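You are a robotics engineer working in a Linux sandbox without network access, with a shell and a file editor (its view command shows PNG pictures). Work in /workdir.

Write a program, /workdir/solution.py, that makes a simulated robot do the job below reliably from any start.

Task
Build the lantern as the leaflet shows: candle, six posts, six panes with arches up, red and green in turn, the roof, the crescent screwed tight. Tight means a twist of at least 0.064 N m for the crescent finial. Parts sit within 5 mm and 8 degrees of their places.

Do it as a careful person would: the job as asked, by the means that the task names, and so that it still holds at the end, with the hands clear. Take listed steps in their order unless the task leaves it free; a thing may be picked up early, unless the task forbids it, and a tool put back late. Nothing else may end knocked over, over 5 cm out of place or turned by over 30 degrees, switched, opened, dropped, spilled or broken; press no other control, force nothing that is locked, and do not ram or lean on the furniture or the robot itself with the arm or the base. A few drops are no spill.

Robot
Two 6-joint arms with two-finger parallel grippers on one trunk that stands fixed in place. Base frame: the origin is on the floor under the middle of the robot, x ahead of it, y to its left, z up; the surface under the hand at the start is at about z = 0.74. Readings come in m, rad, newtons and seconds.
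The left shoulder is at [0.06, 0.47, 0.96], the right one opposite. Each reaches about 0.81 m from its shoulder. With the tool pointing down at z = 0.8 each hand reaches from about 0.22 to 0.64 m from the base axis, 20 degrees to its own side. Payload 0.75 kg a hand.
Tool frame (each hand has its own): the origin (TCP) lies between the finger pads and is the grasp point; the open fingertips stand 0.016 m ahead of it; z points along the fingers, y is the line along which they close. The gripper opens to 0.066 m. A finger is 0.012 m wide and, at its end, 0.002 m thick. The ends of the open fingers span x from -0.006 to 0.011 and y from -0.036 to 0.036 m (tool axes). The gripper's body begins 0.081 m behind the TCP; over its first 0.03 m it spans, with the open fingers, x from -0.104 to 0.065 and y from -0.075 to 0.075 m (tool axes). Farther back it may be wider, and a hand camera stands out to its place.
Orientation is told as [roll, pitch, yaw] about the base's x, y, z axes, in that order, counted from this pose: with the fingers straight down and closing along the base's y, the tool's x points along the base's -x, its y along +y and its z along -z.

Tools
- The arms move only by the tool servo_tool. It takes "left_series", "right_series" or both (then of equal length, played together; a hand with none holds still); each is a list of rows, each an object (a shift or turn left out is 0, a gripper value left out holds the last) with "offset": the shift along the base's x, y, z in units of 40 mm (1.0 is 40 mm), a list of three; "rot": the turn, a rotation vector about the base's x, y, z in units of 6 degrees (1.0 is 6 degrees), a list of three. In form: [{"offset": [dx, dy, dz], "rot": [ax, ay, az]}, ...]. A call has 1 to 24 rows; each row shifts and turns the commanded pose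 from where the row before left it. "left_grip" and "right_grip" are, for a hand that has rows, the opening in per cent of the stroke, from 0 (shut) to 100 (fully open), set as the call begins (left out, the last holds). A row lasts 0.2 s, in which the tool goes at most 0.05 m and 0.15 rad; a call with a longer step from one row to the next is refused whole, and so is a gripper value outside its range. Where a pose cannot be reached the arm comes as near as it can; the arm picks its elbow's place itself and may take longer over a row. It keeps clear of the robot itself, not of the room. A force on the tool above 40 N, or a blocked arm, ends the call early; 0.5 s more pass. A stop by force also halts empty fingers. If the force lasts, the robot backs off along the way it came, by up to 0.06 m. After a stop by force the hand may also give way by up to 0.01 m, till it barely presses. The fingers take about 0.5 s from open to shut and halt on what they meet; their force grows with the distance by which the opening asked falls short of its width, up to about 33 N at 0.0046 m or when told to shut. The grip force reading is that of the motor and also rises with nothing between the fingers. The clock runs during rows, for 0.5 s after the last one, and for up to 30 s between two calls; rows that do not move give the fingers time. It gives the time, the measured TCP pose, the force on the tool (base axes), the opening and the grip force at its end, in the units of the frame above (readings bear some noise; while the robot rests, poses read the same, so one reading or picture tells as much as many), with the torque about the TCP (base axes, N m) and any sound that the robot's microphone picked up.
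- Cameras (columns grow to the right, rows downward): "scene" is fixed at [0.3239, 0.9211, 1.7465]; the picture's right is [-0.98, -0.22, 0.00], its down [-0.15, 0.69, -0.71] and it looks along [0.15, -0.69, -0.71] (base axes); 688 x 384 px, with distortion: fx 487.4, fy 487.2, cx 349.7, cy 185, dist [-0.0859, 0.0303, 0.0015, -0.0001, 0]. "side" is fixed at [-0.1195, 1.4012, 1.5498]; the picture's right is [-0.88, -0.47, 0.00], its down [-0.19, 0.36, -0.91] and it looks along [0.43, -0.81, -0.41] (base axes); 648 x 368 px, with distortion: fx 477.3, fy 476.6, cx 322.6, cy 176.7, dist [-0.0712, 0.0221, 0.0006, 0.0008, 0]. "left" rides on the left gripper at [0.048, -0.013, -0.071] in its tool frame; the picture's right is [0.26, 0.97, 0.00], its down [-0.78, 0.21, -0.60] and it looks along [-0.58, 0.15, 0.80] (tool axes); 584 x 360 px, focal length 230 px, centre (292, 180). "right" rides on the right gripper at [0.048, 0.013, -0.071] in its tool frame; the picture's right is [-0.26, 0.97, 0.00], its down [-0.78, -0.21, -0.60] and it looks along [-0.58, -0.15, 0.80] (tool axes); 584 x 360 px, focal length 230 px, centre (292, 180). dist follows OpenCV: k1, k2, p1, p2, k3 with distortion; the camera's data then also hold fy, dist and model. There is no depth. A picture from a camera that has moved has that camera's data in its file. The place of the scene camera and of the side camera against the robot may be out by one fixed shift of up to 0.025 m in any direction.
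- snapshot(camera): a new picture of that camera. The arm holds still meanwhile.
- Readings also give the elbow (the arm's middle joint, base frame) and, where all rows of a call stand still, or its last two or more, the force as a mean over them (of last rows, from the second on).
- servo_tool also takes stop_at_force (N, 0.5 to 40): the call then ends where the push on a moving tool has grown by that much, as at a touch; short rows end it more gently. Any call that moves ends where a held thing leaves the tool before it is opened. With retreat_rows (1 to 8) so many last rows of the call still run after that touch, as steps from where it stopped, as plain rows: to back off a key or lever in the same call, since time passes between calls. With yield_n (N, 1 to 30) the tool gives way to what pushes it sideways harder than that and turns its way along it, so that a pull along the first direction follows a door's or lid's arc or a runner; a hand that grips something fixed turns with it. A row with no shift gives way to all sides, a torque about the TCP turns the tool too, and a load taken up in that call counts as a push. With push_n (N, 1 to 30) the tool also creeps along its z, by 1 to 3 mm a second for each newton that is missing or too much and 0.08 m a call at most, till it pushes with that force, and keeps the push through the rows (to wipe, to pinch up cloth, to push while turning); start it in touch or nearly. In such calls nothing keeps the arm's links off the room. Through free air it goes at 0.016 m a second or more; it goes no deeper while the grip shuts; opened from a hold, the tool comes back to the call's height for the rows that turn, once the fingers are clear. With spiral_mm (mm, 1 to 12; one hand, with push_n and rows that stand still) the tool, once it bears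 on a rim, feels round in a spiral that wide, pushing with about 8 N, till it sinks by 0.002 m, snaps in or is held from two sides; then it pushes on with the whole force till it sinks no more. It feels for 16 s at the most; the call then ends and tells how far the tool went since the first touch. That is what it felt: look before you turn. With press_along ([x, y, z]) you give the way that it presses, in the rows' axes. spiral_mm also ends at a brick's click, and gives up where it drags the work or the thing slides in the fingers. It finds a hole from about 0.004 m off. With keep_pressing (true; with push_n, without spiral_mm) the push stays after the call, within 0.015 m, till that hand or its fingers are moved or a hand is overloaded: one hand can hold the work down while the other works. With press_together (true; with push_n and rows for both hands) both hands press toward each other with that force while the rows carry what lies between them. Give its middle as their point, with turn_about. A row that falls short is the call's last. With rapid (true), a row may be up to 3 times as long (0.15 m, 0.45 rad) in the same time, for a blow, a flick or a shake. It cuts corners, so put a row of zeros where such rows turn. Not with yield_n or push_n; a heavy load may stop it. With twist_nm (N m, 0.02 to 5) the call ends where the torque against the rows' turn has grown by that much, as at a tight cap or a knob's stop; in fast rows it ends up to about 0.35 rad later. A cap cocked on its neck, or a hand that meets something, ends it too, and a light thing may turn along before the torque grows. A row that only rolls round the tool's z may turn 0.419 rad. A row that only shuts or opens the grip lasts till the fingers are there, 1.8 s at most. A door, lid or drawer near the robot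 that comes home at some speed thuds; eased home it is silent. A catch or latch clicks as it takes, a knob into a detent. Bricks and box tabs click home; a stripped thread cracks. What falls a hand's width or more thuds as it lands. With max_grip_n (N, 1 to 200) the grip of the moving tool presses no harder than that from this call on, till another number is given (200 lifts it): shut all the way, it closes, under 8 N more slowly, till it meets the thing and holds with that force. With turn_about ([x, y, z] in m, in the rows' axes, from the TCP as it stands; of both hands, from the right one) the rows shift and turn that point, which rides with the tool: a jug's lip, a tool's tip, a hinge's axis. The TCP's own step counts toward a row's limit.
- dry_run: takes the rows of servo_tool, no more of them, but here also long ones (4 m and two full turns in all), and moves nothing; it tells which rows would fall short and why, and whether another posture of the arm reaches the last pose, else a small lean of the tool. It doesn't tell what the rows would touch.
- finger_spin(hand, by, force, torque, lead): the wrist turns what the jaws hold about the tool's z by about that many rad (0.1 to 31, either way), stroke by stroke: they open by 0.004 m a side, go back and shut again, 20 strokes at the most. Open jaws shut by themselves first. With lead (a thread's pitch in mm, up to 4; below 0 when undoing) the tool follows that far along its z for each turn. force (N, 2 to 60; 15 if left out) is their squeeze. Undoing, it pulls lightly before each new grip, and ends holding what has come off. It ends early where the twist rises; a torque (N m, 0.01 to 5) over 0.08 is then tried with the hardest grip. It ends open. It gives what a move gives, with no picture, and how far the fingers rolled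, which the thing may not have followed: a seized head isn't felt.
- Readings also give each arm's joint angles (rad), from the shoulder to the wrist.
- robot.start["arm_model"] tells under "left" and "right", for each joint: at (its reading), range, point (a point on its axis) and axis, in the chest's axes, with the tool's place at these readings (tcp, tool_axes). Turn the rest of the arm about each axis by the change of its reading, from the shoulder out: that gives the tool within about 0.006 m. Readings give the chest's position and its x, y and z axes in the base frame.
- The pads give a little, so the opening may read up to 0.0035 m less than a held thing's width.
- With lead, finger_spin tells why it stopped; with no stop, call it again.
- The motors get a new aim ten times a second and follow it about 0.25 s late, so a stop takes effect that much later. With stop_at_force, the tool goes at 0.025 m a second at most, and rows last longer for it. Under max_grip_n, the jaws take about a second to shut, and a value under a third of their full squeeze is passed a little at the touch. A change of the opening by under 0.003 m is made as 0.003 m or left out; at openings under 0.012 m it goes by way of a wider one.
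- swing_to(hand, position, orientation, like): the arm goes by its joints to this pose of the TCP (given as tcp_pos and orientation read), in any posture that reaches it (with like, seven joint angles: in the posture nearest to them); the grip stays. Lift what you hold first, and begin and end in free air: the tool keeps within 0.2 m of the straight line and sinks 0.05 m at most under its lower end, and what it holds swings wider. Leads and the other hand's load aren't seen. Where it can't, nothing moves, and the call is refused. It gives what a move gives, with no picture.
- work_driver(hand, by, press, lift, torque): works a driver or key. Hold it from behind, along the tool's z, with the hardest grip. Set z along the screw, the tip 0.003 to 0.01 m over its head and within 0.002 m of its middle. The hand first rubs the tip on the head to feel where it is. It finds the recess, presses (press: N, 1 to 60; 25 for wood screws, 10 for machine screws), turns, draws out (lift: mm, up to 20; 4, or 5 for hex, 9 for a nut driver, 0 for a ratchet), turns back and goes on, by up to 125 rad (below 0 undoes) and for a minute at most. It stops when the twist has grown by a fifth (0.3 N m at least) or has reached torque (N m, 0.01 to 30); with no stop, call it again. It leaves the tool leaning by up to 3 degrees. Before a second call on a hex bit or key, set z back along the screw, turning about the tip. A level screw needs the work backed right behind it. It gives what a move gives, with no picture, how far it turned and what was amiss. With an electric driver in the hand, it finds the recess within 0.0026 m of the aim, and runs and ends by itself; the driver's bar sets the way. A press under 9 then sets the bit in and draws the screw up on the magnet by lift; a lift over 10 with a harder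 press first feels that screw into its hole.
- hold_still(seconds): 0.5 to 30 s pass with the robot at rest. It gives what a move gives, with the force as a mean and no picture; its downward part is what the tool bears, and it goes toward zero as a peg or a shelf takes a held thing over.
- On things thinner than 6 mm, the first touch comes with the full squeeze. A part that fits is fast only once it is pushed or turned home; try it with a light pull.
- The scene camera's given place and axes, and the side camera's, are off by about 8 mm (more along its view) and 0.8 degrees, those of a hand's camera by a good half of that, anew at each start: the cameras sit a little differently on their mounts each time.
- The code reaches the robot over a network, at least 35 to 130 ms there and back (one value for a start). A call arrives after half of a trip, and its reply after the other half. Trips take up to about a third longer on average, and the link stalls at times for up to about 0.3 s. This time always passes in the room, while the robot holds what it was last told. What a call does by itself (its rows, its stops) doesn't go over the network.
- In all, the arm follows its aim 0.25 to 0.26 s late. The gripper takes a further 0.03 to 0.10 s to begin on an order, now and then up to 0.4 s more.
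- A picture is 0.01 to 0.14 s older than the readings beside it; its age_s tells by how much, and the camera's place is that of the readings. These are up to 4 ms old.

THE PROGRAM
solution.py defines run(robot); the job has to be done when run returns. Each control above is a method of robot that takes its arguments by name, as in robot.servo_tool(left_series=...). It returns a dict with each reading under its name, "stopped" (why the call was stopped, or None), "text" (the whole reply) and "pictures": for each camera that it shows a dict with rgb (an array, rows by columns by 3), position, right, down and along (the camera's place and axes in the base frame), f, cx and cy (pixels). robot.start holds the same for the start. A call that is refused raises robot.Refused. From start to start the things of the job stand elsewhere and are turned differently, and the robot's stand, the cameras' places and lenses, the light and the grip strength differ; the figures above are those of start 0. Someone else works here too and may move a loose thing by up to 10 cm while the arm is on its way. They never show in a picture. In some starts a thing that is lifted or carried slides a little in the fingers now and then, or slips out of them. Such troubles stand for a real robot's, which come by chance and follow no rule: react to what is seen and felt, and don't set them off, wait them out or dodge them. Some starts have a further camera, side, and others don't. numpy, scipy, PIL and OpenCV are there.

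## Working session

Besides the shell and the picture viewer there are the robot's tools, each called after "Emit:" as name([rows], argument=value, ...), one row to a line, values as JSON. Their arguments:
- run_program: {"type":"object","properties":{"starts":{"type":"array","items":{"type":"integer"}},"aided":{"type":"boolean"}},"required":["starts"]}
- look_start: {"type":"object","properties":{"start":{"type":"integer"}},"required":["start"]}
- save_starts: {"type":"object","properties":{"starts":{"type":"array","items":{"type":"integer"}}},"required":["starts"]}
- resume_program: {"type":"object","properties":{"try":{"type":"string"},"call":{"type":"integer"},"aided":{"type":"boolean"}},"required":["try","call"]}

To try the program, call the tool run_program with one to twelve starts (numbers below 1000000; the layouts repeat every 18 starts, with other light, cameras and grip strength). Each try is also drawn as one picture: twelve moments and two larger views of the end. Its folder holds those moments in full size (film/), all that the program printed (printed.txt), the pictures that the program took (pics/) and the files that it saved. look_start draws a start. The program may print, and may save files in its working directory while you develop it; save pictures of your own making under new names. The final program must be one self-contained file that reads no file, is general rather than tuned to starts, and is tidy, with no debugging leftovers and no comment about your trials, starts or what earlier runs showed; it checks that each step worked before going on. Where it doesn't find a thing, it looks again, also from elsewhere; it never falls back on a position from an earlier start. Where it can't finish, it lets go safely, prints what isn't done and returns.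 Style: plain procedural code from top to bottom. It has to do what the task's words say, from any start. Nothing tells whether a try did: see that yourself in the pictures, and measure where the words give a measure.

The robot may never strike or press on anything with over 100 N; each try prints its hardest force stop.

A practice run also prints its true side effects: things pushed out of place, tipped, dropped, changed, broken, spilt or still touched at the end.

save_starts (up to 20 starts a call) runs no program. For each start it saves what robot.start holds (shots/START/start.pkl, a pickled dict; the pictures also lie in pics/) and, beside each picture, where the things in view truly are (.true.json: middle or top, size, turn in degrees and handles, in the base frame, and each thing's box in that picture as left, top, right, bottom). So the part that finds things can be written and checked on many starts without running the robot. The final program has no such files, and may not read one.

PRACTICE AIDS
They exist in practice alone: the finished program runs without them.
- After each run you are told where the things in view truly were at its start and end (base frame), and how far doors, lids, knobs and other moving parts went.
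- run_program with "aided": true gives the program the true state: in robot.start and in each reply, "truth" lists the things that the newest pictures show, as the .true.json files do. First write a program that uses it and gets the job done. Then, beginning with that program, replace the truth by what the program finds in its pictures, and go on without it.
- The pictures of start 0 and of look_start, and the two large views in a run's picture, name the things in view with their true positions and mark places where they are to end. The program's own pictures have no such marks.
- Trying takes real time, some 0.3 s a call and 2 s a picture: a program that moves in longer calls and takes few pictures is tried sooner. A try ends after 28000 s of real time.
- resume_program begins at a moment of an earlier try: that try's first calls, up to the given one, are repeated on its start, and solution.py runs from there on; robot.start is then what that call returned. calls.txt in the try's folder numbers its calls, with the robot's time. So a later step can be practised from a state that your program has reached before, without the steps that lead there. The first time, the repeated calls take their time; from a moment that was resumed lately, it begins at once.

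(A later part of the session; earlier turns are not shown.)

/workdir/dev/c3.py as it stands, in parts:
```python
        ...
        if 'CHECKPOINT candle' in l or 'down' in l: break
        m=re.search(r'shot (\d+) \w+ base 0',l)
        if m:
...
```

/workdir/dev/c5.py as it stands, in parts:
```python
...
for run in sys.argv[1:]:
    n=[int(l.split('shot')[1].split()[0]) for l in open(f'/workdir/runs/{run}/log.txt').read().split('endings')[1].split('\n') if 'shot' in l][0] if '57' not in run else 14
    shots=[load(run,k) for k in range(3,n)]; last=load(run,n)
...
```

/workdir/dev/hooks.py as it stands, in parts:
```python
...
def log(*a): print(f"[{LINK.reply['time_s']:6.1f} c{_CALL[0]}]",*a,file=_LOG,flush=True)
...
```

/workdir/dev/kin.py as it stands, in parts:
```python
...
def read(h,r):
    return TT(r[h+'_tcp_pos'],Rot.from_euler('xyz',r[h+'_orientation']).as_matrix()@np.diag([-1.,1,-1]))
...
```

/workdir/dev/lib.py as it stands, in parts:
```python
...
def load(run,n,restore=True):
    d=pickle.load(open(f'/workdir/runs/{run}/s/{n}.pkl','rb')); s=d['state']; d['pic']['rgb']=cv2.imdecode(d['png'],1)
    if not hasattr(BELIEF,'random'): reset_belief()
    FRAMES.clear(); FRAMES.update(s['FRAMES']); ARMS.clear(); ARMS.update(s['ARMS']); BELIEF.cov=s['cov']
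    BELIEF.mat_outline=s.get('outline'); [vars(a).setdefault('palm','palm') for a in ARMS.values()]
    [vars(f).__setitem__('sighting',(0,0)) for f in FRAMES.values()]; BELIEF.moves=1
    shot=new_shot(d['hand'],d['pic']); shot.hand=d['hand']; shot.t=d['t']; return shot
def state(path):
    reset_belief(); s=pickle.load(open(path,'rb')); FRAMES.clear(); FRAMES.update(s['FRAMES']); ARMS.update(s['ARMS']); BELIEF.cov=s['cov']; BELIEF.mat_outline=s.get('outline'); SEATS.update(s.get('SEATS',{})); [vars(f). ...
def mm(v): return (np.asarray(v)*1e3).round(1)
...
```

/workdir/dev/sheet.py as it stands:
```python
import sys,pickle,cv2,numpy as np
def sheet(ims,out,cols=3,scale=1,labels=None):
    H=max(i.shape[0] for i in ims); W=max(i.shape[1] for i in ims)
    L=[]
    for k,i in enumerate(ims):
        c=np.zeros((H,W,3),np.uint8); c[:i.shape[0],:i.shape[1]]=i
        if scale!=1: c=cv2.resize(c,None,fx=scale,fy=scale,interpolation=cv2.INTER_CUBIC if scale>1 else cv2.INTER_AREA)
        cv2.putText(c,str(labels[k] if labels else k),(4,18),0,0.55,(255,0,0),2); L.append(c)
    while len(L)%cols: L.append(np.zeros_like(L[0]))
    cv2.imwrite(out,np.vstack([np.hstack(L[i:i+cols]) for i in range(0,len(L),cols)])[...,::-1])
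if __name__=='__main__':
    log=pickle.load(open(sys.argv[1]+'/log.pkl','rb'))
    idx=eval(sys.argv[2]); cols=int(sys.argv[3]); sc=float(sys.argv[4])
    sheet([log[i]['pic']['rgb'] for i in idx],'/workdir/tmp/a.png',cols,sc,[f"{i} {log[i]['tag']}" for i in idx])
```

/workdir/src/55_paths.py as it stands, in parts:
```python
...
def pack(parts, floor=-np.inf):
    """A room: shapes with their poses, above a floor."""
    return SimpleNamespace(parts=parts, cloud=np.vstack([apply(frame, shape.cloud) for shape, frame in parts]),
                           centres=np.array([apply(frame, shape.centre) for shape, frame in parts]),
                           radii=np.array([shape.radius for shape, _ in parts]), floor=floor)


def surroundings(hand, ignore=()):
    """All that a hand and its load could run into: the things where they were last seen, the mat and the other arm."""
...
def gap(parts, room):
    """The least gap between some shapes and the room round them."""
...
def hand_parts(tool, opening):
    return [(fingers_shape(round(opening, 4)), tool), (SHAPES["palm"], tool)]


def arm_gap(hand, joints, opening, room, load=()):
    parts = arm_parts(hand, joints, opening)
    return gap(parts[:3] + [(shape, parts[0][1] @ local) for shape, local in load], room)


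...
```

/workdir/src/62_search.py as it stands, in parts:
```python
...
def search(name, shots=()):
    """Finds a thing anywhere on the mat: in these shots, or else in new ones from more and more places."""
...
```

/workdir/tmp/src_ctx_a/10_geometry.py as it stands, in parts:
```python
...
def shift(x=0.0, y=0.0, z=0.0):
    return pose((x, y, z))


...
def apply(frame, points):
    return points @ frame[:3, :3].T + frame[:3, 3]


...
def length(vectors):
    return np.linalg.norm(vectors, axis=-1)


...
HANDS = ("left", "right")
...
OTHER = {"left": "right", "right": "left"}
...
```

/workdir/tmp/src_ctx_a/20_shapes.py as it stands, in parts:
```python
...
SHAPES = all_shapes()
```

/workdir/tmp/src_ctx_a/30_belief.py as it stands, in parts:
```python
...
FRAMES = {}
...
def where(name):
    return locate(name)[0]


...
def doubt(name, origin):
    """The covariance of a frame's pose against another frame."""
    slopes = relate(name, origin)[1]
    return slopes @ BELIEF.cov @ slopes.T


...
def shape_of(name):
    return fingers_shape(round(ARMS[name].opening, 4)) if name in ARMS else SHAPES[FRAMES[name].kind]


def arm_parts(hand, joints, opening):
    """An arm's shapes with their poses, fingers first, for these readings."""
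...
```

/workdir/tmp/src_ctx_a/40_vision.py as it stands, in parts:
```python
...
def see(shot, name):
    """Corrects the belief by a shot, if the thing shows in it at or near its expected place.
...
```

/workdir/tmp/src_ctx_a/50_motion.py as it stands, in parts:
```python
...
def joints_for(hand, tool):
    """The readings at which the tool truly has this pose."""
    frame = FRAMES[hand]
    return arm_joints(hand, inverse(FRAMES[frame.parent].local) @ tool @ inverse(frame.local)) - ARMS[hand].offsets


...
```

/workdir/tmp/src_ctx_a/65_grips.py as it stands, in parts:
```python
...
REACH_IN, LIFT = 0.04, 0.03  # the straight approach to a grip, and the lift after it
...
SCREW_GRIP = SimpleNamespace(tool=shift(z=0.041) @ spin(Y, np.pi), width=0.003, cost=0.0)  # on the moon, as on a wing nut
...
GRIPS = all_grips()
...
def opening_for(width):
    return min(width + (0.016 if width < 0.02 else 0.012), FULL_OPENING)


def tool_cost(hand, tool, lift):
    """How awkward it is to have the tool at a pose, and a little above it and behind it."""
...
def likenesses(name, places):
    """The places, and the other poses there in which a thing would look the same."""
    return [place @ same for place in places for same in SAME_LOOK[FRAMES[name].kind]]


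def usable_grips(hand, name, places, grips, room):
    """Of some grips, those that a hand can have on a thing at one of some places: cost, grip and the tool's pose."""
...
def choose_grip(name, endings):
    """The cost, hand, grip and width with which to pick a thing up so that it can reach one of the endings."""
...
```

```bash
cd /workdir; cat src/85_screw*; cat dev/hooks.py dev/full.py dev/build.py
```

```text
# ---------------------------------------------------------------- screwing the crescent on

PITCH = 0.001
NUT_SEAT = KNOB_TOP + 0.002  # where the pictures show the foot of a nut that is right down
THREAD_TOP = 0.007  # a nut lower than this has the stud in its hole
NEARLY_DOWN = 0.0018
MOON_OPENING = 0.046  # open fingers pass round the moon
STROKE_END = 2.7  # the wrist's angle at the end of a stroke
TIGHT = 0.22  # N m at the wrist's motor: the twist asked for, the joint's friction and the reading's noise, with room to spare


def on_stud(height):
    """The crescent's pose on the roof, turned as it is now, with its nut so high above its seat."""
    return shift(z=NUT_SEAT + height) @ spin(Z, heading(relate("crescent", "roof")[0][:3, 0]))


def nut_height():
    return relate("crescent", "roof")[0][2, 3] - NUT_SEAT


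def screwing_hand():
    """The hand that can come straight down on the lantern's top."""
    tool = where("roof") @ shift(z=STUD_TOP + 0.015) @ SCREW_GRIP.tool
    hand = max(HANDS, key=lambda hand: joints_for(hand, tool)[2])
    if joints_for(hand, tool)[2] < LOWEST_JOINTS[2]:
        raise Trouble("the lantern's top is out of reach")
    return hand


def get_moon(hand):
    """Gets the crescent's moon between a hand's fingers, with the nut's axis along them."""
    endings = {hand: [(0.0, SCREW_GRIP, None)], OTHER[hand]: []}
    if FRAMES["crescent"].parent not in HANDS:
        find("crescent")
        pick_up("crescent", endings)
    for _ in range(4):
        local = FRAMES["crescent"].local
        if FRAMES["crescent"].parent != hand:
            hand_over("crescent", endings[hand])
        elif ARMS[hand].opening < 0.005 and local[2, 2] < -np.cos(0.07) and length(local[:2, 3]) < 0.005:
            return
        else:
            hand_over("crescent", [(grip.cost, grip) for grip in GRIPS["crescent"][1:]])
    raise Trouble("the crescent does not come straight into the fingers")


def roll(hand, angle):
    """Turns the wrist about the fingers; the other joints keep their commands."""
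    arm, count = ARMS[hand], 1 + int(abs(angle) / 0.145)
    step = np.eye(6)[5] * angle / count
    arm.sent = arm.sent + count * step
    servo(hand, [row for _ in range(count) for row in rows_to(hand, arm.aim + step)] + [{}])


def twist(hand):
    """The torque with which the wrist turns clockwise."""
    return np.dot(LINK.reply[hand + "_moment"], -where(hand)[:3, 2])


def leave_moon(hand, height):
    """Opens the fingers on a crescent that sits on the stud."""
    place = on_stud(height)
    set_grip(hand, MOON_OPENING)
    relax(hand)
    put("crescent", "roof", place, spread((0.0003, 0.0003, 0.0007), (0.01, 0.01, 0.08)))
    loosen("roof", spread((0.001, 0.001, 0.0003), (0.003, 0.003, 0.04)))


def start_thread():
    """Sets the crescent on the stud and gives it its first half turn."""
    hand = screwing_hand()
    get_moon(hand)
    over = on_stud(0.028)
    over = over @ spin(Z, joints_for(hand, tool_for("crescent", "roof", over))[5] - STROKE_END + np.pi)
    ARMS[hand].palm = "turning palm"
    bring_over("crescent", "roof", over)
    for _ in range(5):
        move_straight(hand, tool_for("crescent", "roof", on_stud(0.02)))
        hover("crescent", "roof", on_stud(0.014), 0.0005)
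        note("hover", mm(off_seat("crescent", "roof", on_stud(0))))
        for height in (0.007, 0.0):
            push_to(hand, tool_for("crescent", "roof", on_stud(height)))
        slacken("crescent", 0.001)
        watch(hand, "crescent", "roof")
        note("down", mm(off_seat("crescent", "roof", on_stud(0))))
        if nut_height() < THREAD_TOP and length(off_seat("crescent", "roof", on_stud(0))[:2]) < 0.0025:
            break
        relax(hand)
        move_straight(hand, shift(z=0.014) @ where(hand), 0.04)
    else:
        raise Trouble("the crescent does not go onto the stud")
    height = nut_height()
    roll(hand, np.pi)
    leave_moon(hand, height - PITCH / 2)


def take_moon(hand):
    """Turns an open hand back and closes it on the moon of the crescent on the stud."""
    arm = ARMS[hand]
    grip = min((same @ SCREW_GRIP.tool for same in SAME_LOOK["crescent"]),
               key=lambda grip: wrap(joints_for(hand, where("crescent") @ grip)[5] + STROKE_END - np.pi))
    goal = joints_for(hand, where("crescent") @ grip)
    if length((where("crescent") @ grip - where(hand))[:3, 3]) > 0.008:
        travel(hand, goal, MOON_OPENING)
    else:
        roll(hand, goal[5] - arm.joints[5])
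    watch(hand, "crescent", "roof")
    move_straight(hand, where("crescent") @ grip)
    line_up(hand, where("crescent") @ grip, np.zeros(3), 0.0007, 2)
    note("moon", mm(nut_height()), mm(to_step(inverse(grip) @ relate(hand, "crescent")[0])), "roof", roof_turn())
    for _ in range(3):
        set_grip(hand, 0)
        if 0.0007 < arm.opening < 0.004:
            return
        higher = 0.003 if arm.opening > 0.0007 else -0.003
        note("  regrip", mm(arm.opening))
        set_grip(hand, 0.016)
        move_straight(hand, shift(z=higher) @ where(hand))
    set_grip(hand, MOON_OPENING)
    raise Trouble(f"the {hand} hand missed the moon")


def turn_moon(hand, angle):
    """Turns the crescent clockwise."""
    before = ARMS[hand].joints[5]
    roll(hand, angle)
    turned = ARMS[hand].joints[5] - before
    FRAMES["crescent"].local = FRAMES["crescent"].local @ spin(Z, -turned) @ shift(z=-PITCH * turned / (2 * np.pi))


def roof_turn():
    """How far the roof is turned anticlockwise from its seat."""
    return wrap(heading(relate("roof", "base")[0][:3, 0]), np.pi / 3)


def tighten():
    """Screws the crescent down, half a turn at a time and slowly at the end, till the twist is there."""
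    hand = screwing_hand()
    ARMS[hand].palm = "turning palm"
    for _ in range(20):
        take_moon(hand)
        relax(hand)
        push_to(hand, shift(z=-0.004) @ where(hand))
        while ARMS[hand].joints[5] < STROKE_END - 0.05 and twist(hand) < TIGHT:
            step = 0.05 if twist(hand) > TIGHT / 2 else 0.16 if nut_height() < NEARLY_DOWN else 1.1
            turn_moon(hand, min(step, STROKE_END - ARMS[hand].joints[5]))
            note("  turn", ARMS[hand].joints[5], twist(hand), mm(ARMS[hand].opening))
        tight = twist(hand) >= TIGHT
        leave_moon(hand, max(nut_height(), -0.0005))
        if tight:
            watch(hand, "crescent", "roof")
            note("tight", mm(nut_height()), roof_turn())
            if nut_height() < NEARLY_DOWN:
                return
    raise Trouble("the crescent does not come tight")


def straighten_roof():
    """Tightening drags the roof round on its posts; a far smaller twist turns it back."""
    hand = screwing_hand()
    for _ in range(3):
        look(OTHER[hand], "base", "roof")
        if abs(roof_turn()) < 0.05:
            return
        take_moon(hand)
        relax(hand)
        back, before = roof_turn(), heading(on_stud(0)[:3, 0])
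        roll(hand, back)
        note("  back", back, twist(hand))
        FRAMES["roof"].local = FRAMES["roof"].local @ spin(Z, -back)
        leave_moon(hand, nut_height())
        watch(hand, "crescent", "roof")
        note("straightened", roof_turn(), wrap(heading(on_stud(0)[:3, 0]) - before))
        if wrap(heading(on_stud(0)[:3, 0]) - before) > 0.06:
            tighten()


# ======== development hooks
import pickle as _pk, time as _tm, json as _js, glob as _gl, os as _os, traceback as _tb
np.set_printoptions(precision=2,suppress=True,linewidth=200)
_LOG=open('log.txt','a'); _N=[0]; _CALL=[0]; _T0=_tm.time()
def log(*a): print(f"[{LINK.reply['time_s']:6.1f} c{_CALL[0]}]",*a,file=_LOG,flush=True)
def _state(): return dict(FRAMES=FRAMES,ARMS=ARMS,cov=BELIEF.cov,outline=BELIEF.mat_outline,SEATS=SEATS)
def _restore(s):
    FRAMES.clear(); FRAMES.update(s['FRAMES']); ARMS.clear(); ARMS.update(s['ARMS']); BELIEF.cov=s['cov']
    [vars(f).__setitem__('sighting',(0,0)) for f in FRAMES.values()]; [vars(a).setdefault('palm','palm') for a in ARMS.values()]; BELIEF.mat_outline=s.get('outline'); SEATS.update(s.get('SEATS',{}))
_new_shot=new_shot
def new_shot(hand,picture):
    s=_new_shot(hand,picture); _N[0]+=1; s.n=_N[0]; _os.makedirs('s',exist_ok=True)
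    st=_state(); st['cov']=st['cov'].astype(np.float64)
    _pk.dump(dict(hand=hand,pic={k:v for k,v in picture.items() if k!='rgb'},png=cv2.imencode('.png',picture['rgb'])[1],state=st,t=LINK.reply['time_s'],call=_CALL[0]),open(f's/{s.n}.pkl','wb'))
    return s
class _Rb:
    def __init__(s,rb): s._rb=rb; s.start=rb.start; s.Refused=rb.Refused; s.truth=rb.start.get('truth')
    def __getattr__(s,k):
        f=getattr(s._rb,k)
        def g(**a):
            r=f(**a); _CALL[0]+=1
            if r.get('truth'): s.truth=r['truth']
            if r.get('stopped'): log('STOPPED',k,r['stopped'])
            snd=[l for l in str(r.get('text')).split('\n') if 'sound' in l.lower() or 'heard' in l.lower()]
            if snd: log('SOUND',snd)
            return r
        return g
def mm(v): return (np.asarray(v)*1e3).round(2)
def checkpoint(tag): _pk.dump(dict(_state(),call=_CALL[0],n=_N[0]),open(f'cp_{tag}.pkl','wb')); log('CHECKPOINT',tag,'call',_CALL[0])
def resume(robot,path):
    LINK.robot=_Rb(robot); LINK.lenses=_pk.load(open("/workdir/dev/lenses.pkl","rb")); reset_belief(); s=_pk.load(open(path,'rb')); _restore(s); _CALL[0]=s['call']; take_readings(robot.start)
def start_no(): return int(_os.getcwd().split('start')[-1].split('_')[0])
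KIND={'lantern base':'base','battery candle':'candle','brass post':'post','red pane':'red pane','green pane':'green pane','lantern roof':'roof','crescent finial':'crescent'}
def truth_list(s):
    L=[]
    for f in _gl.glob(f'/workdir/shots/{s%18}/pics/*.true.json'):
        for t in _js.load(open(f))['things']:
            if t['name'] in KIND and not any(length(np.array(t['centre'])-u['centre'])<.004 for u in L): L.append(t)
    return L
def from_truth(L,sig=1.):
    M=inverse(FRAMES['mat'].local); G=lambda n:[t for t in L if t['name'].endswith(n)]
    for n,k in (('base','base'),('roof','roof'),('candle','candle')):
        t=G(n)[0]; add_frame(k,'mat',M@shift(*t['centre'][:2],.752)@spin(Z,np.radians(t['yaw'])),spread((.001*sig,.001*sig,.0001),(.001,.001,.01*sig)),k)
    for n,k,PL in (('post','post rack',POST_PLACES),('pane','pane rack',PANE_PLACES)):
        c=np.mean([t['centre'] for t in G(n)],0); yaw=np.radians(np.median([t['yaw'] for t in G(n)])+90)
        T=shift(c[0],c[1],.752)@spin(Z,wrap(yaw,np.pi)); add_frame(k,'mat',M@T,spread((.002*sig,.002*sig,.0001),(.001,.001,.01*sig)),k)
        for i,p in enumerate(PL):
            t=min(G(n),key=lambda t:length((T@p)[:2,3]-t['centre'][:2]))
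            add_frame(f'{n} {i}',k,p,spread((.0005,.0005,.0002),(.025,.01 if n=='pane' else .025,.02)),KIND[t['name']])
    t=G('finial')[0]; c=np.array(t['centre'])
    if t['tilt']<20: add_frame('crescent','mat',M@shift(c[0],c[1],.752)@spin(Z,np.radians(t['yaw'])),spread((.002,.002,.0001),(.002,.002,.03)),'crescent')
    else:
        add_frame('crescent','mat',M@pose(c)@spin(Z,np.radians(t['yaw']))@spin(X,np.radians(t['tilt']))@shift(z=-.0285),spread(.002,.03),'crescent')

_run=None
def guarded(f):
    def g(robot):
        try: f(robot)
        except Exception: log(_tb.format_exc()); print('FAILED',_tb.format_exc().strip().split('\n')[-1])
    return g
def note(*a): log(*[np.round(x,2) if isinstance(x,(float,np.floating)) else x for x in a])
def log_fit(shot,name,fit,moved):
    log('  shot',shot.n,shot.hand,name,'none' if fit is None else f"{'' if merit(fit)>=GOOD_FIT else 'X'}{fit.quality:.2f}/{len(fit.trust)}/s{fit.surprise:.1f}{' MOVED' if moved else ''}")
_servo=servo
def servo(hand,rows,opening=None,**o):
    try: _servo(hand,rows,opening,**o)
    finally: print(_CALL[0],hand,len(rows),*np.r_[ARMS[hand].joints,ARMS[hand].aim,ARMS[hand].sag,ARMS[hand].opening,LINK.reply[hand+'_ft_force']].round(4),file=_SV,flush=True)
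_SV=open('servo.txt','a')
def truth_note(tag,kinds=None):
    L=LINK.robot.truth
    if not L: return
    L=L['things'] if isinstance(L,dict) else L
    b=[t for t in L if t['name']=='lantern base']
    if not b: return
    b=b[0]; out=[]
    for t in L:
        d=np.array(t['centre'])-b['centre']
        if t is not b and t['name'] in KIND and length(d[:2])<.09 and (kinds is None or KIND[t['name']] in kinds):
            out.append(f"{KIND[t['name']][:3]} r{length(d[:2])*1e3:.0f} z{t['centre'][2]*1e3:.0f} t{t['tilt']}"+(f" y{(t['yaw']-b['yaw']+30)%60-30:.0f}" if 'roof' in t['name'] else ''))
    log('TRUTH',tag,b['centre'][:2],'; '.join(out))
_is_seated=is_seated
def is_seated(name,support,seat): truth_note(name,[FRAMES[name].kind]); return _is_seated(name,support,seat)
_run=run
def run(robot): _run(_Rb(robot))
run=guarded(run)
import sys,glob
s=''.join(open(f).read() for f in sorted(glob.glob('/workdir/src/[0-9]*.py'))).rstrip()+'\n'
for f in sys.argv[1:]: s+='\n\n'+open('/workdir/dev/'+f+'.py').read()
compile(s,'solution.py','exec'); open('/workdir/solution.py','w').write(s)
```

```bash
cd /workdir; ls runs | grep ^039; cat dev/ed.py dev/lib.py dev/ls.sh; grep -n "TROUBLE\|STOPPED" runs/039_*/log.txt | cut -c1-200
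```

```text
039_start198
039_start199
039_start200
039_start201
039_start202
039_start203
039_start204
039_start205
039_start206
039_start207
039_start208
039_start209
def sub(p,*pairs):
    import glob
    p=glob.glob('/workdir/src/'+p+'*.py')[0] if p[0].isdigit() else p
    s=open(p).read()
    for a,b in zip(pairs[::2],pairs[1::2]):
        assert s.count(a)==1,(p,a,s.count(a)); s=s.replace(a,b)
    open(p,'w').write(s)
def redef(p,name,new):
    """replace a top-level function"""
    import glob,re
    p=glob.glob('/workdir/src/'+p+'*.py')[0]; s=open(p).read()
    m=re.search(r'^def '+name+r'\(.*?(?=^\S|\Z)',s[:],re.S|re.M); a=m.start()
    m2=re.search(r'^[^\s)]',s[a+4:].split('\n',1)[1],re.M); b=len(s) if m2 is None else a+4+len(s[a+4:].split('\n',1)[0])+1+m2.start()
    open(p,'w').write(s[:a]+(new.strip('\n')+'\n\n\n' if new.strip() else '')+s[b:])
"""development: load the source parts as one namespace"""
import glob,pickle,time,sys,os
for _f in sorted(glob.glob('/workdir/src/[0-9]*.py')): exec(compile(open(_f).read(),_f,'exec'))
np.set_printoptions(precision=4,suppress=True,linewidth=200)
sys.path.insert(0,'/workdir/dev')
from sheet import sheet
def rd(h,r): return pose(r[h+'_tcp_pos'],Rotation.from_euler('xyz',r[h+'_orientation']).as_matrix()@np.diag([-1.,1,-1]))
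def campose(p):
    u,_,vt=np.linalg.svd(np.array([p['right'],p['down'],p['along']]).T); return pose(p['position'],u@vt)
def drawfit(shot,fits,n=450,box=None):
    E=[(f.edges,f.trust) if hasattr(f,'edges') else (f,np.ones(len(f.pixels))) for f in fits if f is not None]
    u=np.vstack([e.pixels for e,_ in E]+[np.zeros((0,2))])
    if box is None: box=np.r_[np.maximum(u.min(0)-8,0),np.minimum(u.max(0)+8,shot.size)] if len(u) else np.r_[0,0,shot.size]
    b=np.array(box).astype(int); im=shot.rgb[b[1]:b[3],b[0]:b[2]]; s=n/max(im.shape[:2]); im=cv2.resize(im,None,fx=s,fy=s,interpolation=cv2.INTER_CUBIC)
    for e,tr in E:
        for a,v,t in zip(e.pixels,e.normals,tr):
            c=(a-b[:2]+.5)*s-.5; d=np.array([-v[1],v[0]])*min(3,s*.7)
            cv2.line(im,tuple(((c-d)*16).astype(int)),tuple(((c+d)*16).astype(int)),(255,0,255) if t>.4 else (0,255,255),1,cv2.LINE_AA,4)
    return im
def square(im,n=450):
    k=n/max(im.shape[:2]); return cv2.resize(im,None,fx=k,fy=k,interpolation=cv2.INTER_AREA if k<1 else cv2.INTER_CUBIC)
GAINS={}
def load(run,n,restore=True):
    d=pickle.load(open(f'/workdir/runs/{run}/s/{n}.pkl','rb')); s=d['state']; d['pic']['rgb']=cv2.imdecode(d['png'],1)
    if not hasattr(BELIEF,'random'): reset_belief()
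    FRAMES.clear(); FRAMES.update(s['FRAMES']); ARMS.clear(); ARMS.update(s['ARMS']); BELIEF.cov=s['cov']
    BELIEF.mat_outline=s.get('outline'); [vars(a).setdefault('palm','palm') for a in ARMS.values()]
    [vars(f).__setitem__('sighting',(0,0)) for f in FRAMES.values()]; BELIEF.moves=1
    shot=new_shot(d['hand'],d['pic']); shot.hand=d['hand']; shot.t=d['t']; return shot
def state(path):
    reset_belief(); s=pickle.load(open(path,'rb')); FRAMES.clear(); FRAMES.update(s['FRAMES']); ARMS.update(s['ARMS']); BELIEF.cov=s['cov']; BELIEF.mat_outline=s.get('outline'); SEATS.update(s.get('SEATS',{})); [vars(f).__setitem__('sighting',(0,0)) for f in FRAMES.values()]; [vars(a).setdefault('palm','palm') for a in ARMS.values()]; LINK.lenses=pickle.load(open('/workdir/dev/lenses.pkl','rb')); return s
def mm(v): return (np.asarray(v)*1e3).round(1)
def note(*a): print('   ',*a)
def wire(shot,shape,T,im,s=1,col=(0,255,0)):
    for _,e in shape.solids:
        lo,up=np.split(e,2)
        for a,b in zip(np.vstack([lo,lo,up]),np.vstack([up,np.roll(lo,1,0),np.roll(up,1,0)])):
            P=apply(T,np.linspace(a,b,30)); P=P[P[:,2]>.012]
            if len(P)>1: cv2.polylines(im,[(((project(shot,P)+.5)*s-.5)*16).astype(np.int32)],0,col,1,cv2.LINE_AA,4)
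    return im
def log_fit(shot,name,fit,moved): pass
#!/bin/bash
# ls.sh run [pattern-to-drop]
grep -v "^\[.*\]   shot" /workdir/runs/$1/log.txt | sed 's/np.float64//g; s/  */ /g' | grep -v "${2:-zzzz}" | cut -c1-${W:-170}
runs/039_start199/log.txt:160:[ 227.9 c178] TROUBLE install the post does not go into its seat
runs/039_start199/log.txt:233:[ 331.8 c290] TROUBLE install the post does not go into its seat
runs/039_start199/log.txt:805:[ 974.4 c824] TROUBLE install the roof is not where it was
runs/039_start202/log.txt:82:[ 143.8 c99] STOPPED servo_tool stopped in row 3 (left hand): the held thing left the tool; the commanded pose is now the measured one
runs/039_start202/log.txt:83:[ 146.2 c100] TROUBLE move_base stopped in row 3 (left hand): the held thing left the tool; the commanded pose is now the measured one
runs/039_start204/log.txt:415:[ 643.4 c530] TROUBLE install the red pane does not go into its seat
runs/039_start204/log.txt:756:[1027.7 c856] STOPPED servo_tool stopped in row 6 (left hand): the held thing left the tool; the commanded pose is now the measured one
runs/039_start204/log.txt:758:[1031.1 c857] TROUBLE install stopped in row 6 (left hand): the held thing left the tool; the commanded pose is now the measured one
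runs/039_start205/log.txt:575:[ 827.8 c705] TROUBLE install the red pane does not go into its seat
runs/039_start205/log.txt:778:[ 996.8 c843] TROUBLE start_thread no grip on the crescent is within reach
runs/039_start205/log.txt:781:[1005.8 c850] TROUBLE start_thread no grip on the crescent is within reach
runs/039_start205/log.txt:784:[1012.0 c855] TROUBLE start_thread no grip on the crescent is within reach
runs/039_start206/log.txt:725:[ 930.2 c753] TROUBLE start_thread the left hand missed the crescent
runs/039_start207/log.txt:277:[ 362.9 c268] STOPPED servo_tool stopped in row 4 (left hand): the held thing left the tool; the commanded pose is now the measured one
runs/039_start207/log.txt:278:[ 365.6 c269] TROUBLE install stopped in row 4 (left hand): the held thing left the tool; the commanded pose is now the measured one
runs/039_start207/log.txt:290:[ 459.6 c322] TROUBLE install the post is nowhere to be seen
runs/039_start207/log.txt:301:[ 557.1 c374] TROUBLE install the post is nowhere to be seen
runs/039_start207/log.txt:312:[ 652.5 c426] TROUBLE install the post is nowhere to be seen
runs/039_start207/log.txt:323:[ 748.6 c478] TROUBLE install the post is nowhere to be seen
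runs/039_start208/log.txt:32:[ 179.4 c76] TROUBLE survey the crescent is nowhere to be seen
runs/039_start209/log.txt:702:[ 872.8 c692] STOPPED servo_tool stopped in row 6 (left hand): the held thing left the tool; the commanded pose is now the measured one
runs/039_start209/log.txt:704:[ 876.1 c693] TROUBLE install stopped in row 6 (left hand): the held thing left the tool; the commanded pose is now the measured one
```

```bash
cd /workdir; cat dev/dry.py dev/show.py dev/c9.py
```

```text
"""dry.py layouts... : the job with a mock robot and perfect sight"""
exec(open('/workdir/dev/lib.py').read())
import json,traceback
_gl=glob;_js=json
H=open('/workdir/dev/hooks.py').read(); exec(H[H.index('KIND='):H.index('_run=None')])
np.set_printoptions(precision=2)
V=int(os.environ.get('V',0)); OUT=[]
def mm(v): return (np.asarray(v)*1e3).round(1)
def note(*a):
    if V or a[0] in ('TROUBLE',): print(f'  [{R.t:.0f}]',*a)
    if a[0]=='pick': OUT.append(f"{a[1][:2]}{a[2][0].upper()}{a[4]:.1f}")
    if a[0]=='handover': OUT.append('>')
    if a[0]=='insert': OUT.append(f"e{a[3][2]:.1f}")
    if a[0]=='building place': OUT.append(str([float(x) for x in a[2]]+[round(float(length(a[1][:2]/1e3-apply(where('crescent'),Z*.028)[:2])),2)]))
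def checkpoint(t): OUT.append('|')
class Mock:
    Refused=RuntimeError
    def __init__(s,n):
        s.start=pickle.load(open(f'/workdir/shots/{n}/start.pkl','rb')); s.t=0; s.w={h:.066 for h in HANDS}; s.next=0; s.shots=0
        s.q={h:arm_joints(h,rd(h,s.start)) for h in HANDS}; s.c={h:arm_chain(h,s.q[h])[0] for h in HANDS}
    def reply(s):
        r=dict(stopped=None,time_s=s.t,text='')
        for h in HANDS:
            T=arm_chain(h,s.q[h])[0]; r[h+'_tcp_pos']=T[:3,3]; r[h+'_orientation']=Rotation.from_matrix(T[:3,:3]@FINGERS_DOWN).as_euler('xyz'); r[h+'_gripper_width']=s.w[h]; r[h+'_ft_force']=0; r[h+'_moment']=np.array([0,0,.3*('crescent' in FRAMES and FRAMES['crescent'].parent=='roof' and nut_height()<-.0003)])
        return r
    def go(s,h): a=arm_joints(h,s.c[h]); r=np.eye(6)[1]*length((arm_chain(h,a-.05*np.eye(6)[1]*-.5)[1][4]-SHOULDER[h])[:2]); a=a-SHOULDER_SAG*r; p=PLAY+SHOULDER_PLAY*r; s.q[h]=np.clip(s.q[h],a-p,a+p)
    def servo_tool(s,**k):
        for h in HANDS:
            for row in k.get(h+'_series',[]):
                o=np.array(row.get('offset',(0,0,0)))*.04; r=np.array(row.get('rot',(0,0,0)))*ROW_TURN; assert length(o)<=.05 and length(r)<=.15
                s.c[h]=pose(s.c[h][:3,3]+o,turn(r)@s.c[h][:3,:3]); s.go(h); s.t+=.2
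            if h+'_grip' in k: s.w[h]=k[h+'_grip']*.00066 or (s.next-.0013)
        s.t+=.6; return s.reply()
    def swing_to(s,hand,position,orientation,like):
        s.c[hand]=pose(position,Rotation.from_euler('xyz',orientation).as_matrix()@FINGERS_DOWN); s.go(hand); return s.reply()
    def snapshot(s,camera): s.shots+=1; s.t+=.2; return dict(pictures=s.start['pictures'])
def see(shot,name):
    e=visible_edges(shot,shape_of(name),relate(name,shot.camera)[0],obstacles(shot,name)); ok=len(e.slopes)>=20
    if V>1: print('     see',shot.hand,name,len(e.slopes))
    if ok: accept(shot,name,SimpleNamespace(weight=e.slopes.T@e.slopes*.6,pull=np.zeros(6)))
    return ok
LAST={}
_gh=get_hold
def get_hold(*a): LAST['get_hold']=a; return _gh(*a)
_tr=travel
def travel(*a): LAST['travel']=a; return _tr(*a)
_take=take
def take(hand,name,grip,width): R.next=width; _take(hand,name,grip,width)
_tm=take_moon
def take_moon(hand): R.next=.003; _tm(hand)
_st=start_thread
def start_thread(): _st(); OUT.append('thread')
def search(name,shots=()): raise Trouble('search '+name)
def add_things(): pass
def survey():
    for hand in HANDS: swing(hand,PARKED[hand])
    from_truth(truth_list(S)); c=FRAMES['post rack'].local; a=wrap(heading(c[:3,0]),np.pi); p=FRAMES['pane rack'].local[:3,3]
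    ys=[FRAMES[n].local[1,3]+d for n,d in (('post rack',.09),('roof',.09))]; y=(max(ys)+p[1]-.085)/2
    BELIEF.mat_outline=apply(shift(*c[:3,3])@spin(Z,a),rectangle(-.068,.262,-.657,.193,0))[:,:2]
    for h in HANDS:
        for v in OVERVIEWS[:3]: see(take_overview(h,v),'base')
        park(h)
if __name__=='__main__':
  for S in map(int,sys.argv[1:]):
    R=Mock(S); OUT.clear(); t=time.time()
    try: connect(R); SEATS.clear(); build(); [park(h) for h in HANDS]
    except Trouble as e: OUT.append('FAILED '+str(e)); pickle.dump(dict(FRAMES=FRAMES,ARMS=ARMS,cov=BELIEF.cov,outline=BELIEF.mat_outline,SEATS=SEATS,LAST=LAST),open(f'/tmp/fail{S}.pkl','wb'))
    print(S,f'cpu {time.time()-t:.0f} sim {R.t:.0f} shots {R.shots}',' '.join(OUT),flush=True)
"""show.py run n:name,name ... -> /tmp/s.png ; fits anew from the saved belief"""
exec(open('/workdir/dev/lib.py').read())
run=sys.argv[1]; ims=[]; N=int(os.environ.get('N',420))
for a in sys.argv[2:]:
    n,_,names=a.partition(':'); shot=load(run,int(n)); raw=names.endswith('!'); names=names.rstrip('!')
    if not names: ims.append(square(shot.rgb,N)); continue
    fits=[fit_thing(shot,k) for k in names.split(',')]; print(n,[None if f is None else (round(f.quality,2),len(f.trust),round(f.surprise,1),(f.step*1e3).round(1)) for f in fits])
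    u=np.vstack([f.edges.pixels for f in fits if f is not None]+[np.zeros((0,2))])
    if not len(u): ims.append(square(shot.rgb,N)); continue
    c=(u.min(0)+u.max(0))/2; r=(u.max(0)-u.min(0)).max()/2+12; box=np.r_[np.maximum(c-r,0),np.minimum(c+r,shot.size)]
    ims.append(drawfit(shot,[] if raw else fits,N,box))
k=max(1,1300//N); H=[max(i.shape[0] for i in ims[j:j+k]) for j in range(0,len(ims),k)]; out=np.zeros((sum(H),N*min(k,len(ims))+2,3),np.uint8)
for i,im in enumerate(ims): y=sum(H[:i//k]); out[y:y+im.shape[0],i%k*N:i%k*N+im.shape[1]]=im
cv2.imwrite('/tmp/s.png',out[...,::-1])
"""where a hand was, relative to its last grip, at each slip-out"""
exec(open('/workdir/dev/lib.py').read())
import re
for f in sorted(glob.glob('/workdir/runs/'+sys.argv[1]+'*/log.txt')):
    L=open(f).read().split('\n')
    for i,l in enumerate(L):
        if 'STOPPED' in l and 'left the tool' in l:
            c=int(re.search(r'c(\d+)\]',l)[1]); g=[k for k in L[:i] if 'gripped' in k][-1]; cg=int(re.search(r'c(\d+)\]',g)[1]); nm=[k for k in L[:i] if 'at grip' in k][-1].split('at grip')[1].split('[')[0]
            if 'base' in nm: continue
            h='left' if 'left hand' in l else 'right'; S=[x.split() for x in open(f.replace('log','servo')) if x.split()[1]==h]
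            P=[(int(w[0]),int(w[2]),arm_chain(h,np.array(w[3:9],float))[0][:3,3]) for w in S if cg<=int(w[0])<=c+1]
            print(f[14:-8],nm,re.search(r'row \d+',l)[0],'thud' if 'thud' in L[i+1] else '',[(a,n,(1e3*(p-P[0][2])).round().tolist()) for a,n,p in P[1:]])
```

```bash
cd /workdir; sed -n '520,580p;770,792p' runs/039_start205/log.txt | sed 's/np.float64//g; s/  */ /g' | cut -c1-130; python3 dev/c9.py 0
```

```text
[ 732.7 c597] feel 2 [ 0.1 0.47 17.38] [ 0.04 0.76 17.38]
[ 734.6 c599] feel 3 [ 0.33 -1.2 17.39] [ 0.41 1. 17.36]
[ 735.5 c600] feel 4 [ 0.41 1. 17.36] [ 1.22 3.37 17.24]
[ 738.4 c603] feel 5 [-0.08 -0.3 17.29] [-0.89 3.15 16.54]
[ 741.4 c606] feel 6 [-0.73 -0.3 17.03] [-0.14 2.82 16.89]
[ 744.3 c609] feel 7 [-0.33 0.93 16.79] [-0.26 4.83 16.7 ]
[ 744.3 c610] shot 167 right base 0.73/142/s0.8
[ 744.3 c610] shot 167 right pane 1 0.70/33/s2.9
[ 744.3 c611] shot 168 left base 0.72/108/s1.7
[ 744.3 c611] shot 168 left pane 1 0.70/32/s2.5
[ 744.3 c611] seen [-0.04 4.51 16.16]
[ 748.8 c616] shot 169 right base 0.73/173/s0.9
[ 748.8 c616] shot 169 right pane 1 0.78/28/s1.5
[ 748.8 c617] shot 170 left base 0.76/104/s0.8
[ 748.8 c617] shot 170 left pane 1 0.83/64/s2.5
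[ 762.6 c632] shot 171 right base 0.71/155/s0.6
[ 762.6 c632] shot 171 right pane 1 0.80/25/s1.3
[ 762.6 c633] shot 172 left base 0.75/112/s2.0
[ 762.6 c633] shot 172 left pane 1 X0.46/29/s2.1
[ 762.6 c633] hover pane 1 [-1.33 0.95 18.98]
[ 765.8 c636] feel 1 [-1.36 1.12 19.02] [-1.34 2.22 18.56]
[ 768.7 c639] feel 2 [-1.89 0.44 18.85] [-1.49 2.09 18.67]
[ 771.6 c642] feel 3 [-1.22 -0.55 18.64] [ 0.39 2.23 18.53]
[ 774.5 c645] feel 4 [ 1.03 1.13 18.66] [ 1.1 3.72 18.44]
[ 777.4 c648] feel 4 [ 0.66 1.23 18.3 ] [-4.08 2.48 16.48]
[ 780.3 c651] feel 5 [-4.89 -0.8 16.76] [-4.7 2.41 16.12]
[ 783.4 c654] feel 6 [-4.79 0.44 17.17] [-4.21 4.09 16.56]
[ 786.5 c657] feel 7 [-4.18 1.83 17.04] [-3.67 4.48 16.33]
[ 786.5 c658] shot 173 right base 0.72/130/s1.0
[ 786.5 c658] shot 173 right pane 1 0.66/25/s1.9
[ 786.5 c659] shot 174 left base 0.74/118/s0.7
[ 786.5 c659] shot 174 left pane 1 0.61/30/s2.0
[ 786.5 c659] seen [-2.99 4.26 14.83]
[ 792.0 c665] shot 175 right base 0.71/182/s0.6
[ 792.0 c665] shot 175 right pane 1 0.68/21/s1.7
[ 792.0 c666] shot 176 left base 0.76/108/s0.4
[ 792.0 c666] shot 176 left pane 1 0.82/64/s3.1
[ 803.1 c678] shot 177 right base 0.71/147/s1.5
[ 803.1 c678] shot 177 right pane 1 0.87/20/s2.1
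[ 803.1 c679] shot 178 left base 0.75/113/s1.1
[ 803.1 c679] shot 178 left pane 1 0.76/26/s1.3
[ 803.1 c679] hover pane 1 [-0.59 1.21 18.73]
[ 806.2 c682] feel 1 [-1.01 -0.48 18.79] [ 1.14 4.52 18.66]
[ 809.1 c685] feel 2 [ 0.02 0.8 20.75] [ 2.59 6.63 20.31]
[ 811.1 c687] feel 3 [-0.25 -0.45 21.34] [ 2.07 4.86 20.73]
[ 814.1 c690] feel 3 [ 0.88 1.56 21.28] [ 2.11 5.34 18.65]
[ 816.0 c692] feel 4 [ 0.57 0.72 18.95] [ 2.67 7.78 18.62]
[ 819.2 c695] feel 5 [-0.92 1.77 21.3 ] [ 0.82 5.2 18.57]
[ 822.3 c698] feel 6 [ 0.63 -0.31 20.26] [ 1.67 5.07 18.6 ]
[ 825.5 c701] feel 7 [ 0.68 2.37 18.72] [ 0.56 4.16 18.41]
[ 825.5 c702] shot 179 right base 0.72/133/s1.1
[ 825.5 c702] shot 179 right pane 1 0.64/20/s1.2
[ 825.5 c703] shot 180 left base 0.75/119/s0.8
[ 825.5 c703] shot 180 left pane 1 0.75/24/s0.7
[ 825.5 c703] seen [-0.47 3.93 18.29]
[ 827.8 c705] TROUBLE install the red pane does not go into its seat
[ 838.9 c711] shot 181 left base 0.72/243/s0.7
[ 838.9 c711] endings pane 1 {'left': [0.15, 0.3, 0.33], 'right': [0.04, 0.05, 0.08]}
[ 838.9 c711] insert pane 1 right [1. 0.64 1.29 0.08 1.24 1.1 ]
[ 844.4 c713] shot 182 right base 0.74/259/s0.6
[ 844.4 c713] shot 182 right pane 1 0.76/20/s0.5
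[ 992.0 c841] shot 220 left base none
[ 992.0 c841] shot 220 left roof 0.71/325/s1.0
[ 992.0 c841] TRUTH roof [0.326, 0.016] roo r4 z911 t0 y0
[ 992.0 c841] seat roof [-2.62 2.3 -0.62 0.12 -1.85 -0.97]
[ 992.0 c841] TRUTH roof [0.326, 0.016] roo r4 z911 t0 y0
[ 992.0 c841] seat roof [-2.62 2.3 -0.62 0.12 -1.85 -0.97]
[ 992.0 c841] CHECKPOINT roof call 841
[ 996.8 c843] shot 221 right crescent 0.81/119/s1.3
[ 996.8 c843] TROUBLE start_thread no grip on the crescent is within reach
[1005.8 c849] shot 222 left base 0.77/226/s0.8
[1005.8 c850] shot 223 right crescent 0.82/115/s0.5
[1005.8 c850] TROUBLE start_thread no grip on the crescent is within reach
[1012.0 c854] shot 224 left base 0.70/258/s0.7
[1012.0 c855] shot 225 right crescent 0.80/115/s0.8
[1012.0 c855] TROUBLE start_thread no grip on the crescent is within reach
[1015.1 c858] shot 226 left base 0.71/264/s0.5
[1015.1 c859] shot 227 right crescent 0.80/115/s0.9
[1015.1 c859] pick crescent right lean 0.53 [ 6.18 10.7 7.6 ] [0.7 0.69 1.64 0.65 0.91 2.43]
[1023.8 c862] shot 228 right crescent 0.78/136/s2.2
[1026.4 c864] at grip crescent [-0.06 -0.84 -1.45 -1.01 -0.1 -6.79]
[1027.4 c865] gripped 26.1 26.4
[1029.0 c867] shot 229 right crescent 0.77/113/s0.9
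[1029.0 c867] handover crescent [ 0. 0. 41.] [ 0.59 0.46 1.46 1.21 1.28 -2. ] [-1.03 0.38 1.23 0.04 0.92 1.12]
034_start29  candle  row 6  [(37, 5, [-1.0, 1.0, 27.0]), (40, 44, [4.0, -2.0, 81.0])]
039_start204  roof  row 6 thud [(853, 4, [-1.0, -1.0, 26.0]), (857, 14, [-59.0, -159.0, 173.0])]
039_start207  post 2  row 4  [(269, 4, [-0.0, 1.0, 29.0])]
039_start209  roof  row 6 thud [(690, 5, [-0.0, 0.0, 23.0]), (693, 14, [-50.0, 32.0, 173.0])]
```

```bash
cd /workdir; cat > dev/c10.py <<'E'
"""doubt of the foot after the last look before each hover note"""
exec(open('/workdir/dev/lib.py').read())
import re
for run in sys.argv[1:]:
    L=open(f'/workdir/runs/{run}/log.txt').read().split('\n'); out=[]
    for i,l in enumerate(L):
        m=re.search(r'\] hover (\S+( \d)?) \[',l)
        if not m: continue
        n=int(re.search(r'shot (\d+)',[k for k in L[:i] if ' shot ' in k][-1])[1]); name=m[1]
        shot=load(run,n); see(shot,'base'); see(shot,name)
        nxt=[k for k in L[i:i+30] if '  seen' in k]
        z=float(nxt[0].replace(']',' ').split()[-1]) if nxt else -1
        out.append(f"{name[:2]} {np.sqrt(np.linalg.eigvalsh(doubt(name,'base')[:2,:2]).max())*1e3:.2f}{'!' if z>7 else ''}")
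    print(run,' '.join(out))
E
python3 dev/c10.py 039_start198 039_start199 039_start200 039_start204 039_start205 039_start206 039_start209
```

```text
039_start198 ca 0.20 po 0.36 po 0.37 po 0.34 po 0.36 po 0.33 po 0.36 pa 0.27 pa 0.29 pa 0.35 pa 0.82 pa 0.46 pa 0.46 ro 0.40
039_start199 ca 0.19 po 0.37! po 0.44! po 0.46! po 0.38! po 0.50! po 0.58! po 0.70! po 0.62! po 0.71 po 0.33 po 0.36 po 0.33 po 0.36 po 0.76 pa 0.29 pa 0.44 pa 0.47 pa 0.29 pa 0.46 pa 0.28 ro 3.38
039_start200 ca 0.20 po 0.33 po 0.32 po 0.36 po 0.33! po 0.36 po 0.67 po 0.33 pa 0.29 pa 0.31 pa 0.30! pa 0.26 pa 0.30 pa 0.35 pa 0.31 ro 0.40
039_start204 ca 0.18 po 0.33 po 0.34 po 0.37 po 0.42 po 0.51 po 0.41 pa 0.29! pa 0.25! pa 0.23! pa 0.22! pa 0.26 pa 0.28 pa 0.33 pa 0.31 pa 0.34 pa 0.59 ro 0.46
039_start205 ca 0.19 po 0.34 po 0.35 po 0.32 po 0.36 po 0.72 po 0.43 pa 0.31 pa 0.29 pa 0.29 pa 0.30 pa 0.51! pa 0.95! pa 1.02! pa 0.64! pa 0.21 pa 0.42 ro 0.42
039_start206 ca 0.18 po 0.36! po 0.35 po 0.39 po 0.35 po 0.36 po 0.50 po 0.37 pa 0.29 pa 0.30 pa 0.29 pa 0.29 pa 0.31 pa 0.29 ro 0.41
039_start209 ca 0.19 po 0.39 po 0.38 po 0.35 po 0.36 po 0.56 po 0.37 pa 0.28 pa 0.37 pa 0.50 pa 0.64 pa 0.29 pa 0.29 ro 0.50
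```

```bash
cd /workdir; cat > dev/c11.py <<'E'
exec(open('/workdir/dev/lib.py').read())
for f in sorted(glob.glob('/workdir/runs/039*/cp_roof.pkl')):
    state(f)
    d=length((apply(where('crescent'),SHAPES['crescent'].centre)-where('base')[:3,3])[:2])
    U={h:usable_grips(h,'crescent',[where('crescent')],GRIPS['crescent'],surroundings(h,['crescent',OTHER[h]])) for h in HANDS}
    print(f[14:26],round(d,3),'up' if FRAMES['crescent'].local[2,2]>.9 else 'lying',{h:(len(u),round(u[0][0],2) if u else None) for h,u in U.items()},round(choose_grip('crescent',{'left':[(0.0,SCREW_GRIP,None)],'right':[]})[0],2), mm(where('crescent')[:2,3]), mm(where('base')[:2,3]))
E
python3 dev/c11.py; grep -c . runs/039_start20[0-9]/log.txt | head -0; grep -l "pick crescent" runs/039*/log.txt | while read f; do echo $f $(grep -c "pick crescent" $f); done
```

```text
039_start198 0.131 lying {'left': (0, None), 'right': (24, np.float64(0.1))} 1.05 [428.6 -60.2] [430.   89.1]
039_start199 0.236 lying {'left': (0, None), 'right': (0, None)} inf [604.5 -61. ] [402.9 104.3]
039_start200 0.304 lying {'left': (0, None), 'right': (10, np.float64(0.73))} 1.37 [ 588.9 -156.4] [339.2  53.9]
039_start201 0.176 lying {'left': (0, None), 'right': (20, np.float64(0.11))} 1.05 [ 409.8 -108.7] [340.9  26.3]
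039_start202 0.138 lying {'left': (0, None), 'right': (19, np.float64(0.15))} 1.08 [ 351.  -100.2] [375.7  60.2]
039_start203 0.406 lying {'left': (0, None), 'right': (27, np.float64(0.0))} 1.0 [ 421.1 -338.7] [400.1  73.6]
039_start204 0.287 lying {'left': (0, None), 'right': (11, np.float64(0.3))} 1.15 [ 609.6 -122.9] [385.1  65.4]
039_start205 0.126 lying {'left': (0, None), 'right': (0, None)} inf [353.  -92.1] [322.  16.]
039_start206 0.337 lying {'left': (0, None), 'right': (59, np.float64(0.08))} 1.04 [ 583.4 -246. ] [366.9  36.6]
039_start208 0.219 up {'left': (16, np.float64(0.0)), 'right': (0, None)} 0.0 [487.1 239. ] [357.6  62.4]
039_start209 0.143 lying {'left': (9, np.float64(0.79)), 'right': (21, np.float64(0.06))} 1.03 [398.5  -3.6] [436.9 137.2]
runs/039_start198/log.txt 1
runs/039_start199/log.txt 1
runs/039_start200/log.txt 1
runs/039_start201/log.txt 1
runs/039_start202/log.txt 1
runs/039_start203/log.txt 2
runs/039_start204/log.txt 1
runs/039_start205/log.txt 1
runs/039_start206/log.txt 1
runs/039_start208/log.txt 2
runs/039_start209/log.txt 1
```

```bash
cd /workdir; cat > dev/c12.py <<'E'
exec(open('/workdir/dev/lib.py').read())
np.set_printoptions(precision=1)
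for s in sys.argv[1:]:
    state(f'/workdir/runs/{s}/cp_roof.pkl'); name='crescent'; h='right'
    room=surroundings(h,[name,OTHER[h]]); rows=[]; itself=pack([(shape_of(name),np.eye(4))])
    names=[n for n,f in FRAMES.items() if f.kind and n!=name]+['leaflet','stand']
    print(s,'lowest',mm(apply(where(name),SHAPES[name].vertices)[:,2].min()-room.floor), where(name)[:3,2].round(2)*10)
    for g in GRIPS[name]:
        for p in likenesses(name,[where(name)]):
            t=p@g.tool; c=tool_cost(h,t,LIFT)
            if c<4 and gap(hand_parts(g.tool,g.width+.003),itself)>.0005:
                o=opening_for(g.width); f,pa=hand_parts(t,o)
                G=np.array([gap([f,hand_parts(t,g.width)[0]],room)-.0015,gap([pa],room)-.0075,arm_gap(h,joints_for(h,t@shift(z=-.02)),o,room)-.0035,arm_gap(h,joints_for(h,t@shift(z=-.04)),o,room)-.0055])
                w=min(zip([gap(arm_parts(h,joints_for(h,t),o)[:3],pack([pt])) for pt in room.parts],names))
                rows.append((-G.min(),round(c,2),G*1e3,w[1],round(w[0]*1e3,1)))
    for r in sorted(rows,key=lambda r:r[0])[:6]: print('  ',r[1:])
E
python3 dev/c12.py 039_start199 039_start205 039_start200
```

```text
039_start199 lowest -0.3 [-8.6  4.2 -2.9]
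   (np.float64(2.09), array([-0.3, 16.9, 15. , 23.1]), 'pane rack', 12.4)
   (np.float64(2.34), array([-0.5,  4.3, 14.9, 22.8]), 'leaflet', 11.8)
   (np.float64(0.89), array([-0.9,  9.8, 10.6, 16.2]), 'pane rack', 5.1)
   (np.float64(0.9), array([-1.3, 13.6, 13.3, 17.1]), 'pane rack', 5.2)
   (np.float64(0.87), array([-1.9, 12.1,  5. ,  9.5]), 'pane rack', -0.1)
   (np.float64(2.27), array([-3.8, 13.6, 11.6, 21.5]), 'pane rack', 10.5)
039_start205 lowest 0.1 [-7.  -6.5 -2.9]
   (np.float64(0.47), array([-0.4,  9.3, 14.1, 24.5]), 'base', 13.7)
   (np.float64(0.36), array([-0.8,  8.1, 13.8, 23.9]), 'base', 14.6)
   (np.float64(0.85), array([-0.9,  4.9, 12.3, 15.8]), 'pane rack', 12.4)
   (np.float64(0.37), array([ 0.1, -1.1,  7.2, 14.4]), 'roof', 6.4)
   (np.float64(0.58), array([ 3.7, -1.4, 10.4,  9.3]), 'roof', 6.1)
   (np.float64(0.8), array([-1.5, -0.5, 11.7, 21.6]), 'pane rack', 7.0)
039_start200 lowest 0.2 [-4.2  8.6 -2.9]
   (np.float64(0.74), array([ 4.5,  4.3, 17.3, 24.3]), 'leaflet', 11.8)
   (np.float64(1.09), array([ 3.8, 15.6, 20.2, 24.5]), 'leaflet', 23.1)
   (np.float64(1.02), array([ 3.4, 14.1, 19.8, 24.5]), 'leaflet', 21.6)
   (np.float64(1.97), array([ 3.3,  8.4, 18.2, 18.8]), 'pane rack', 15.9)
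   (np.float64(1.81), array([ 2.7, 15.9, 17.6, 24.5]), 'pane rack', 22.8)
   (np.float64(0.78), array([ 0.6,  2.5, 15.5, 22.5]), 'leaflet', 10.0)
```

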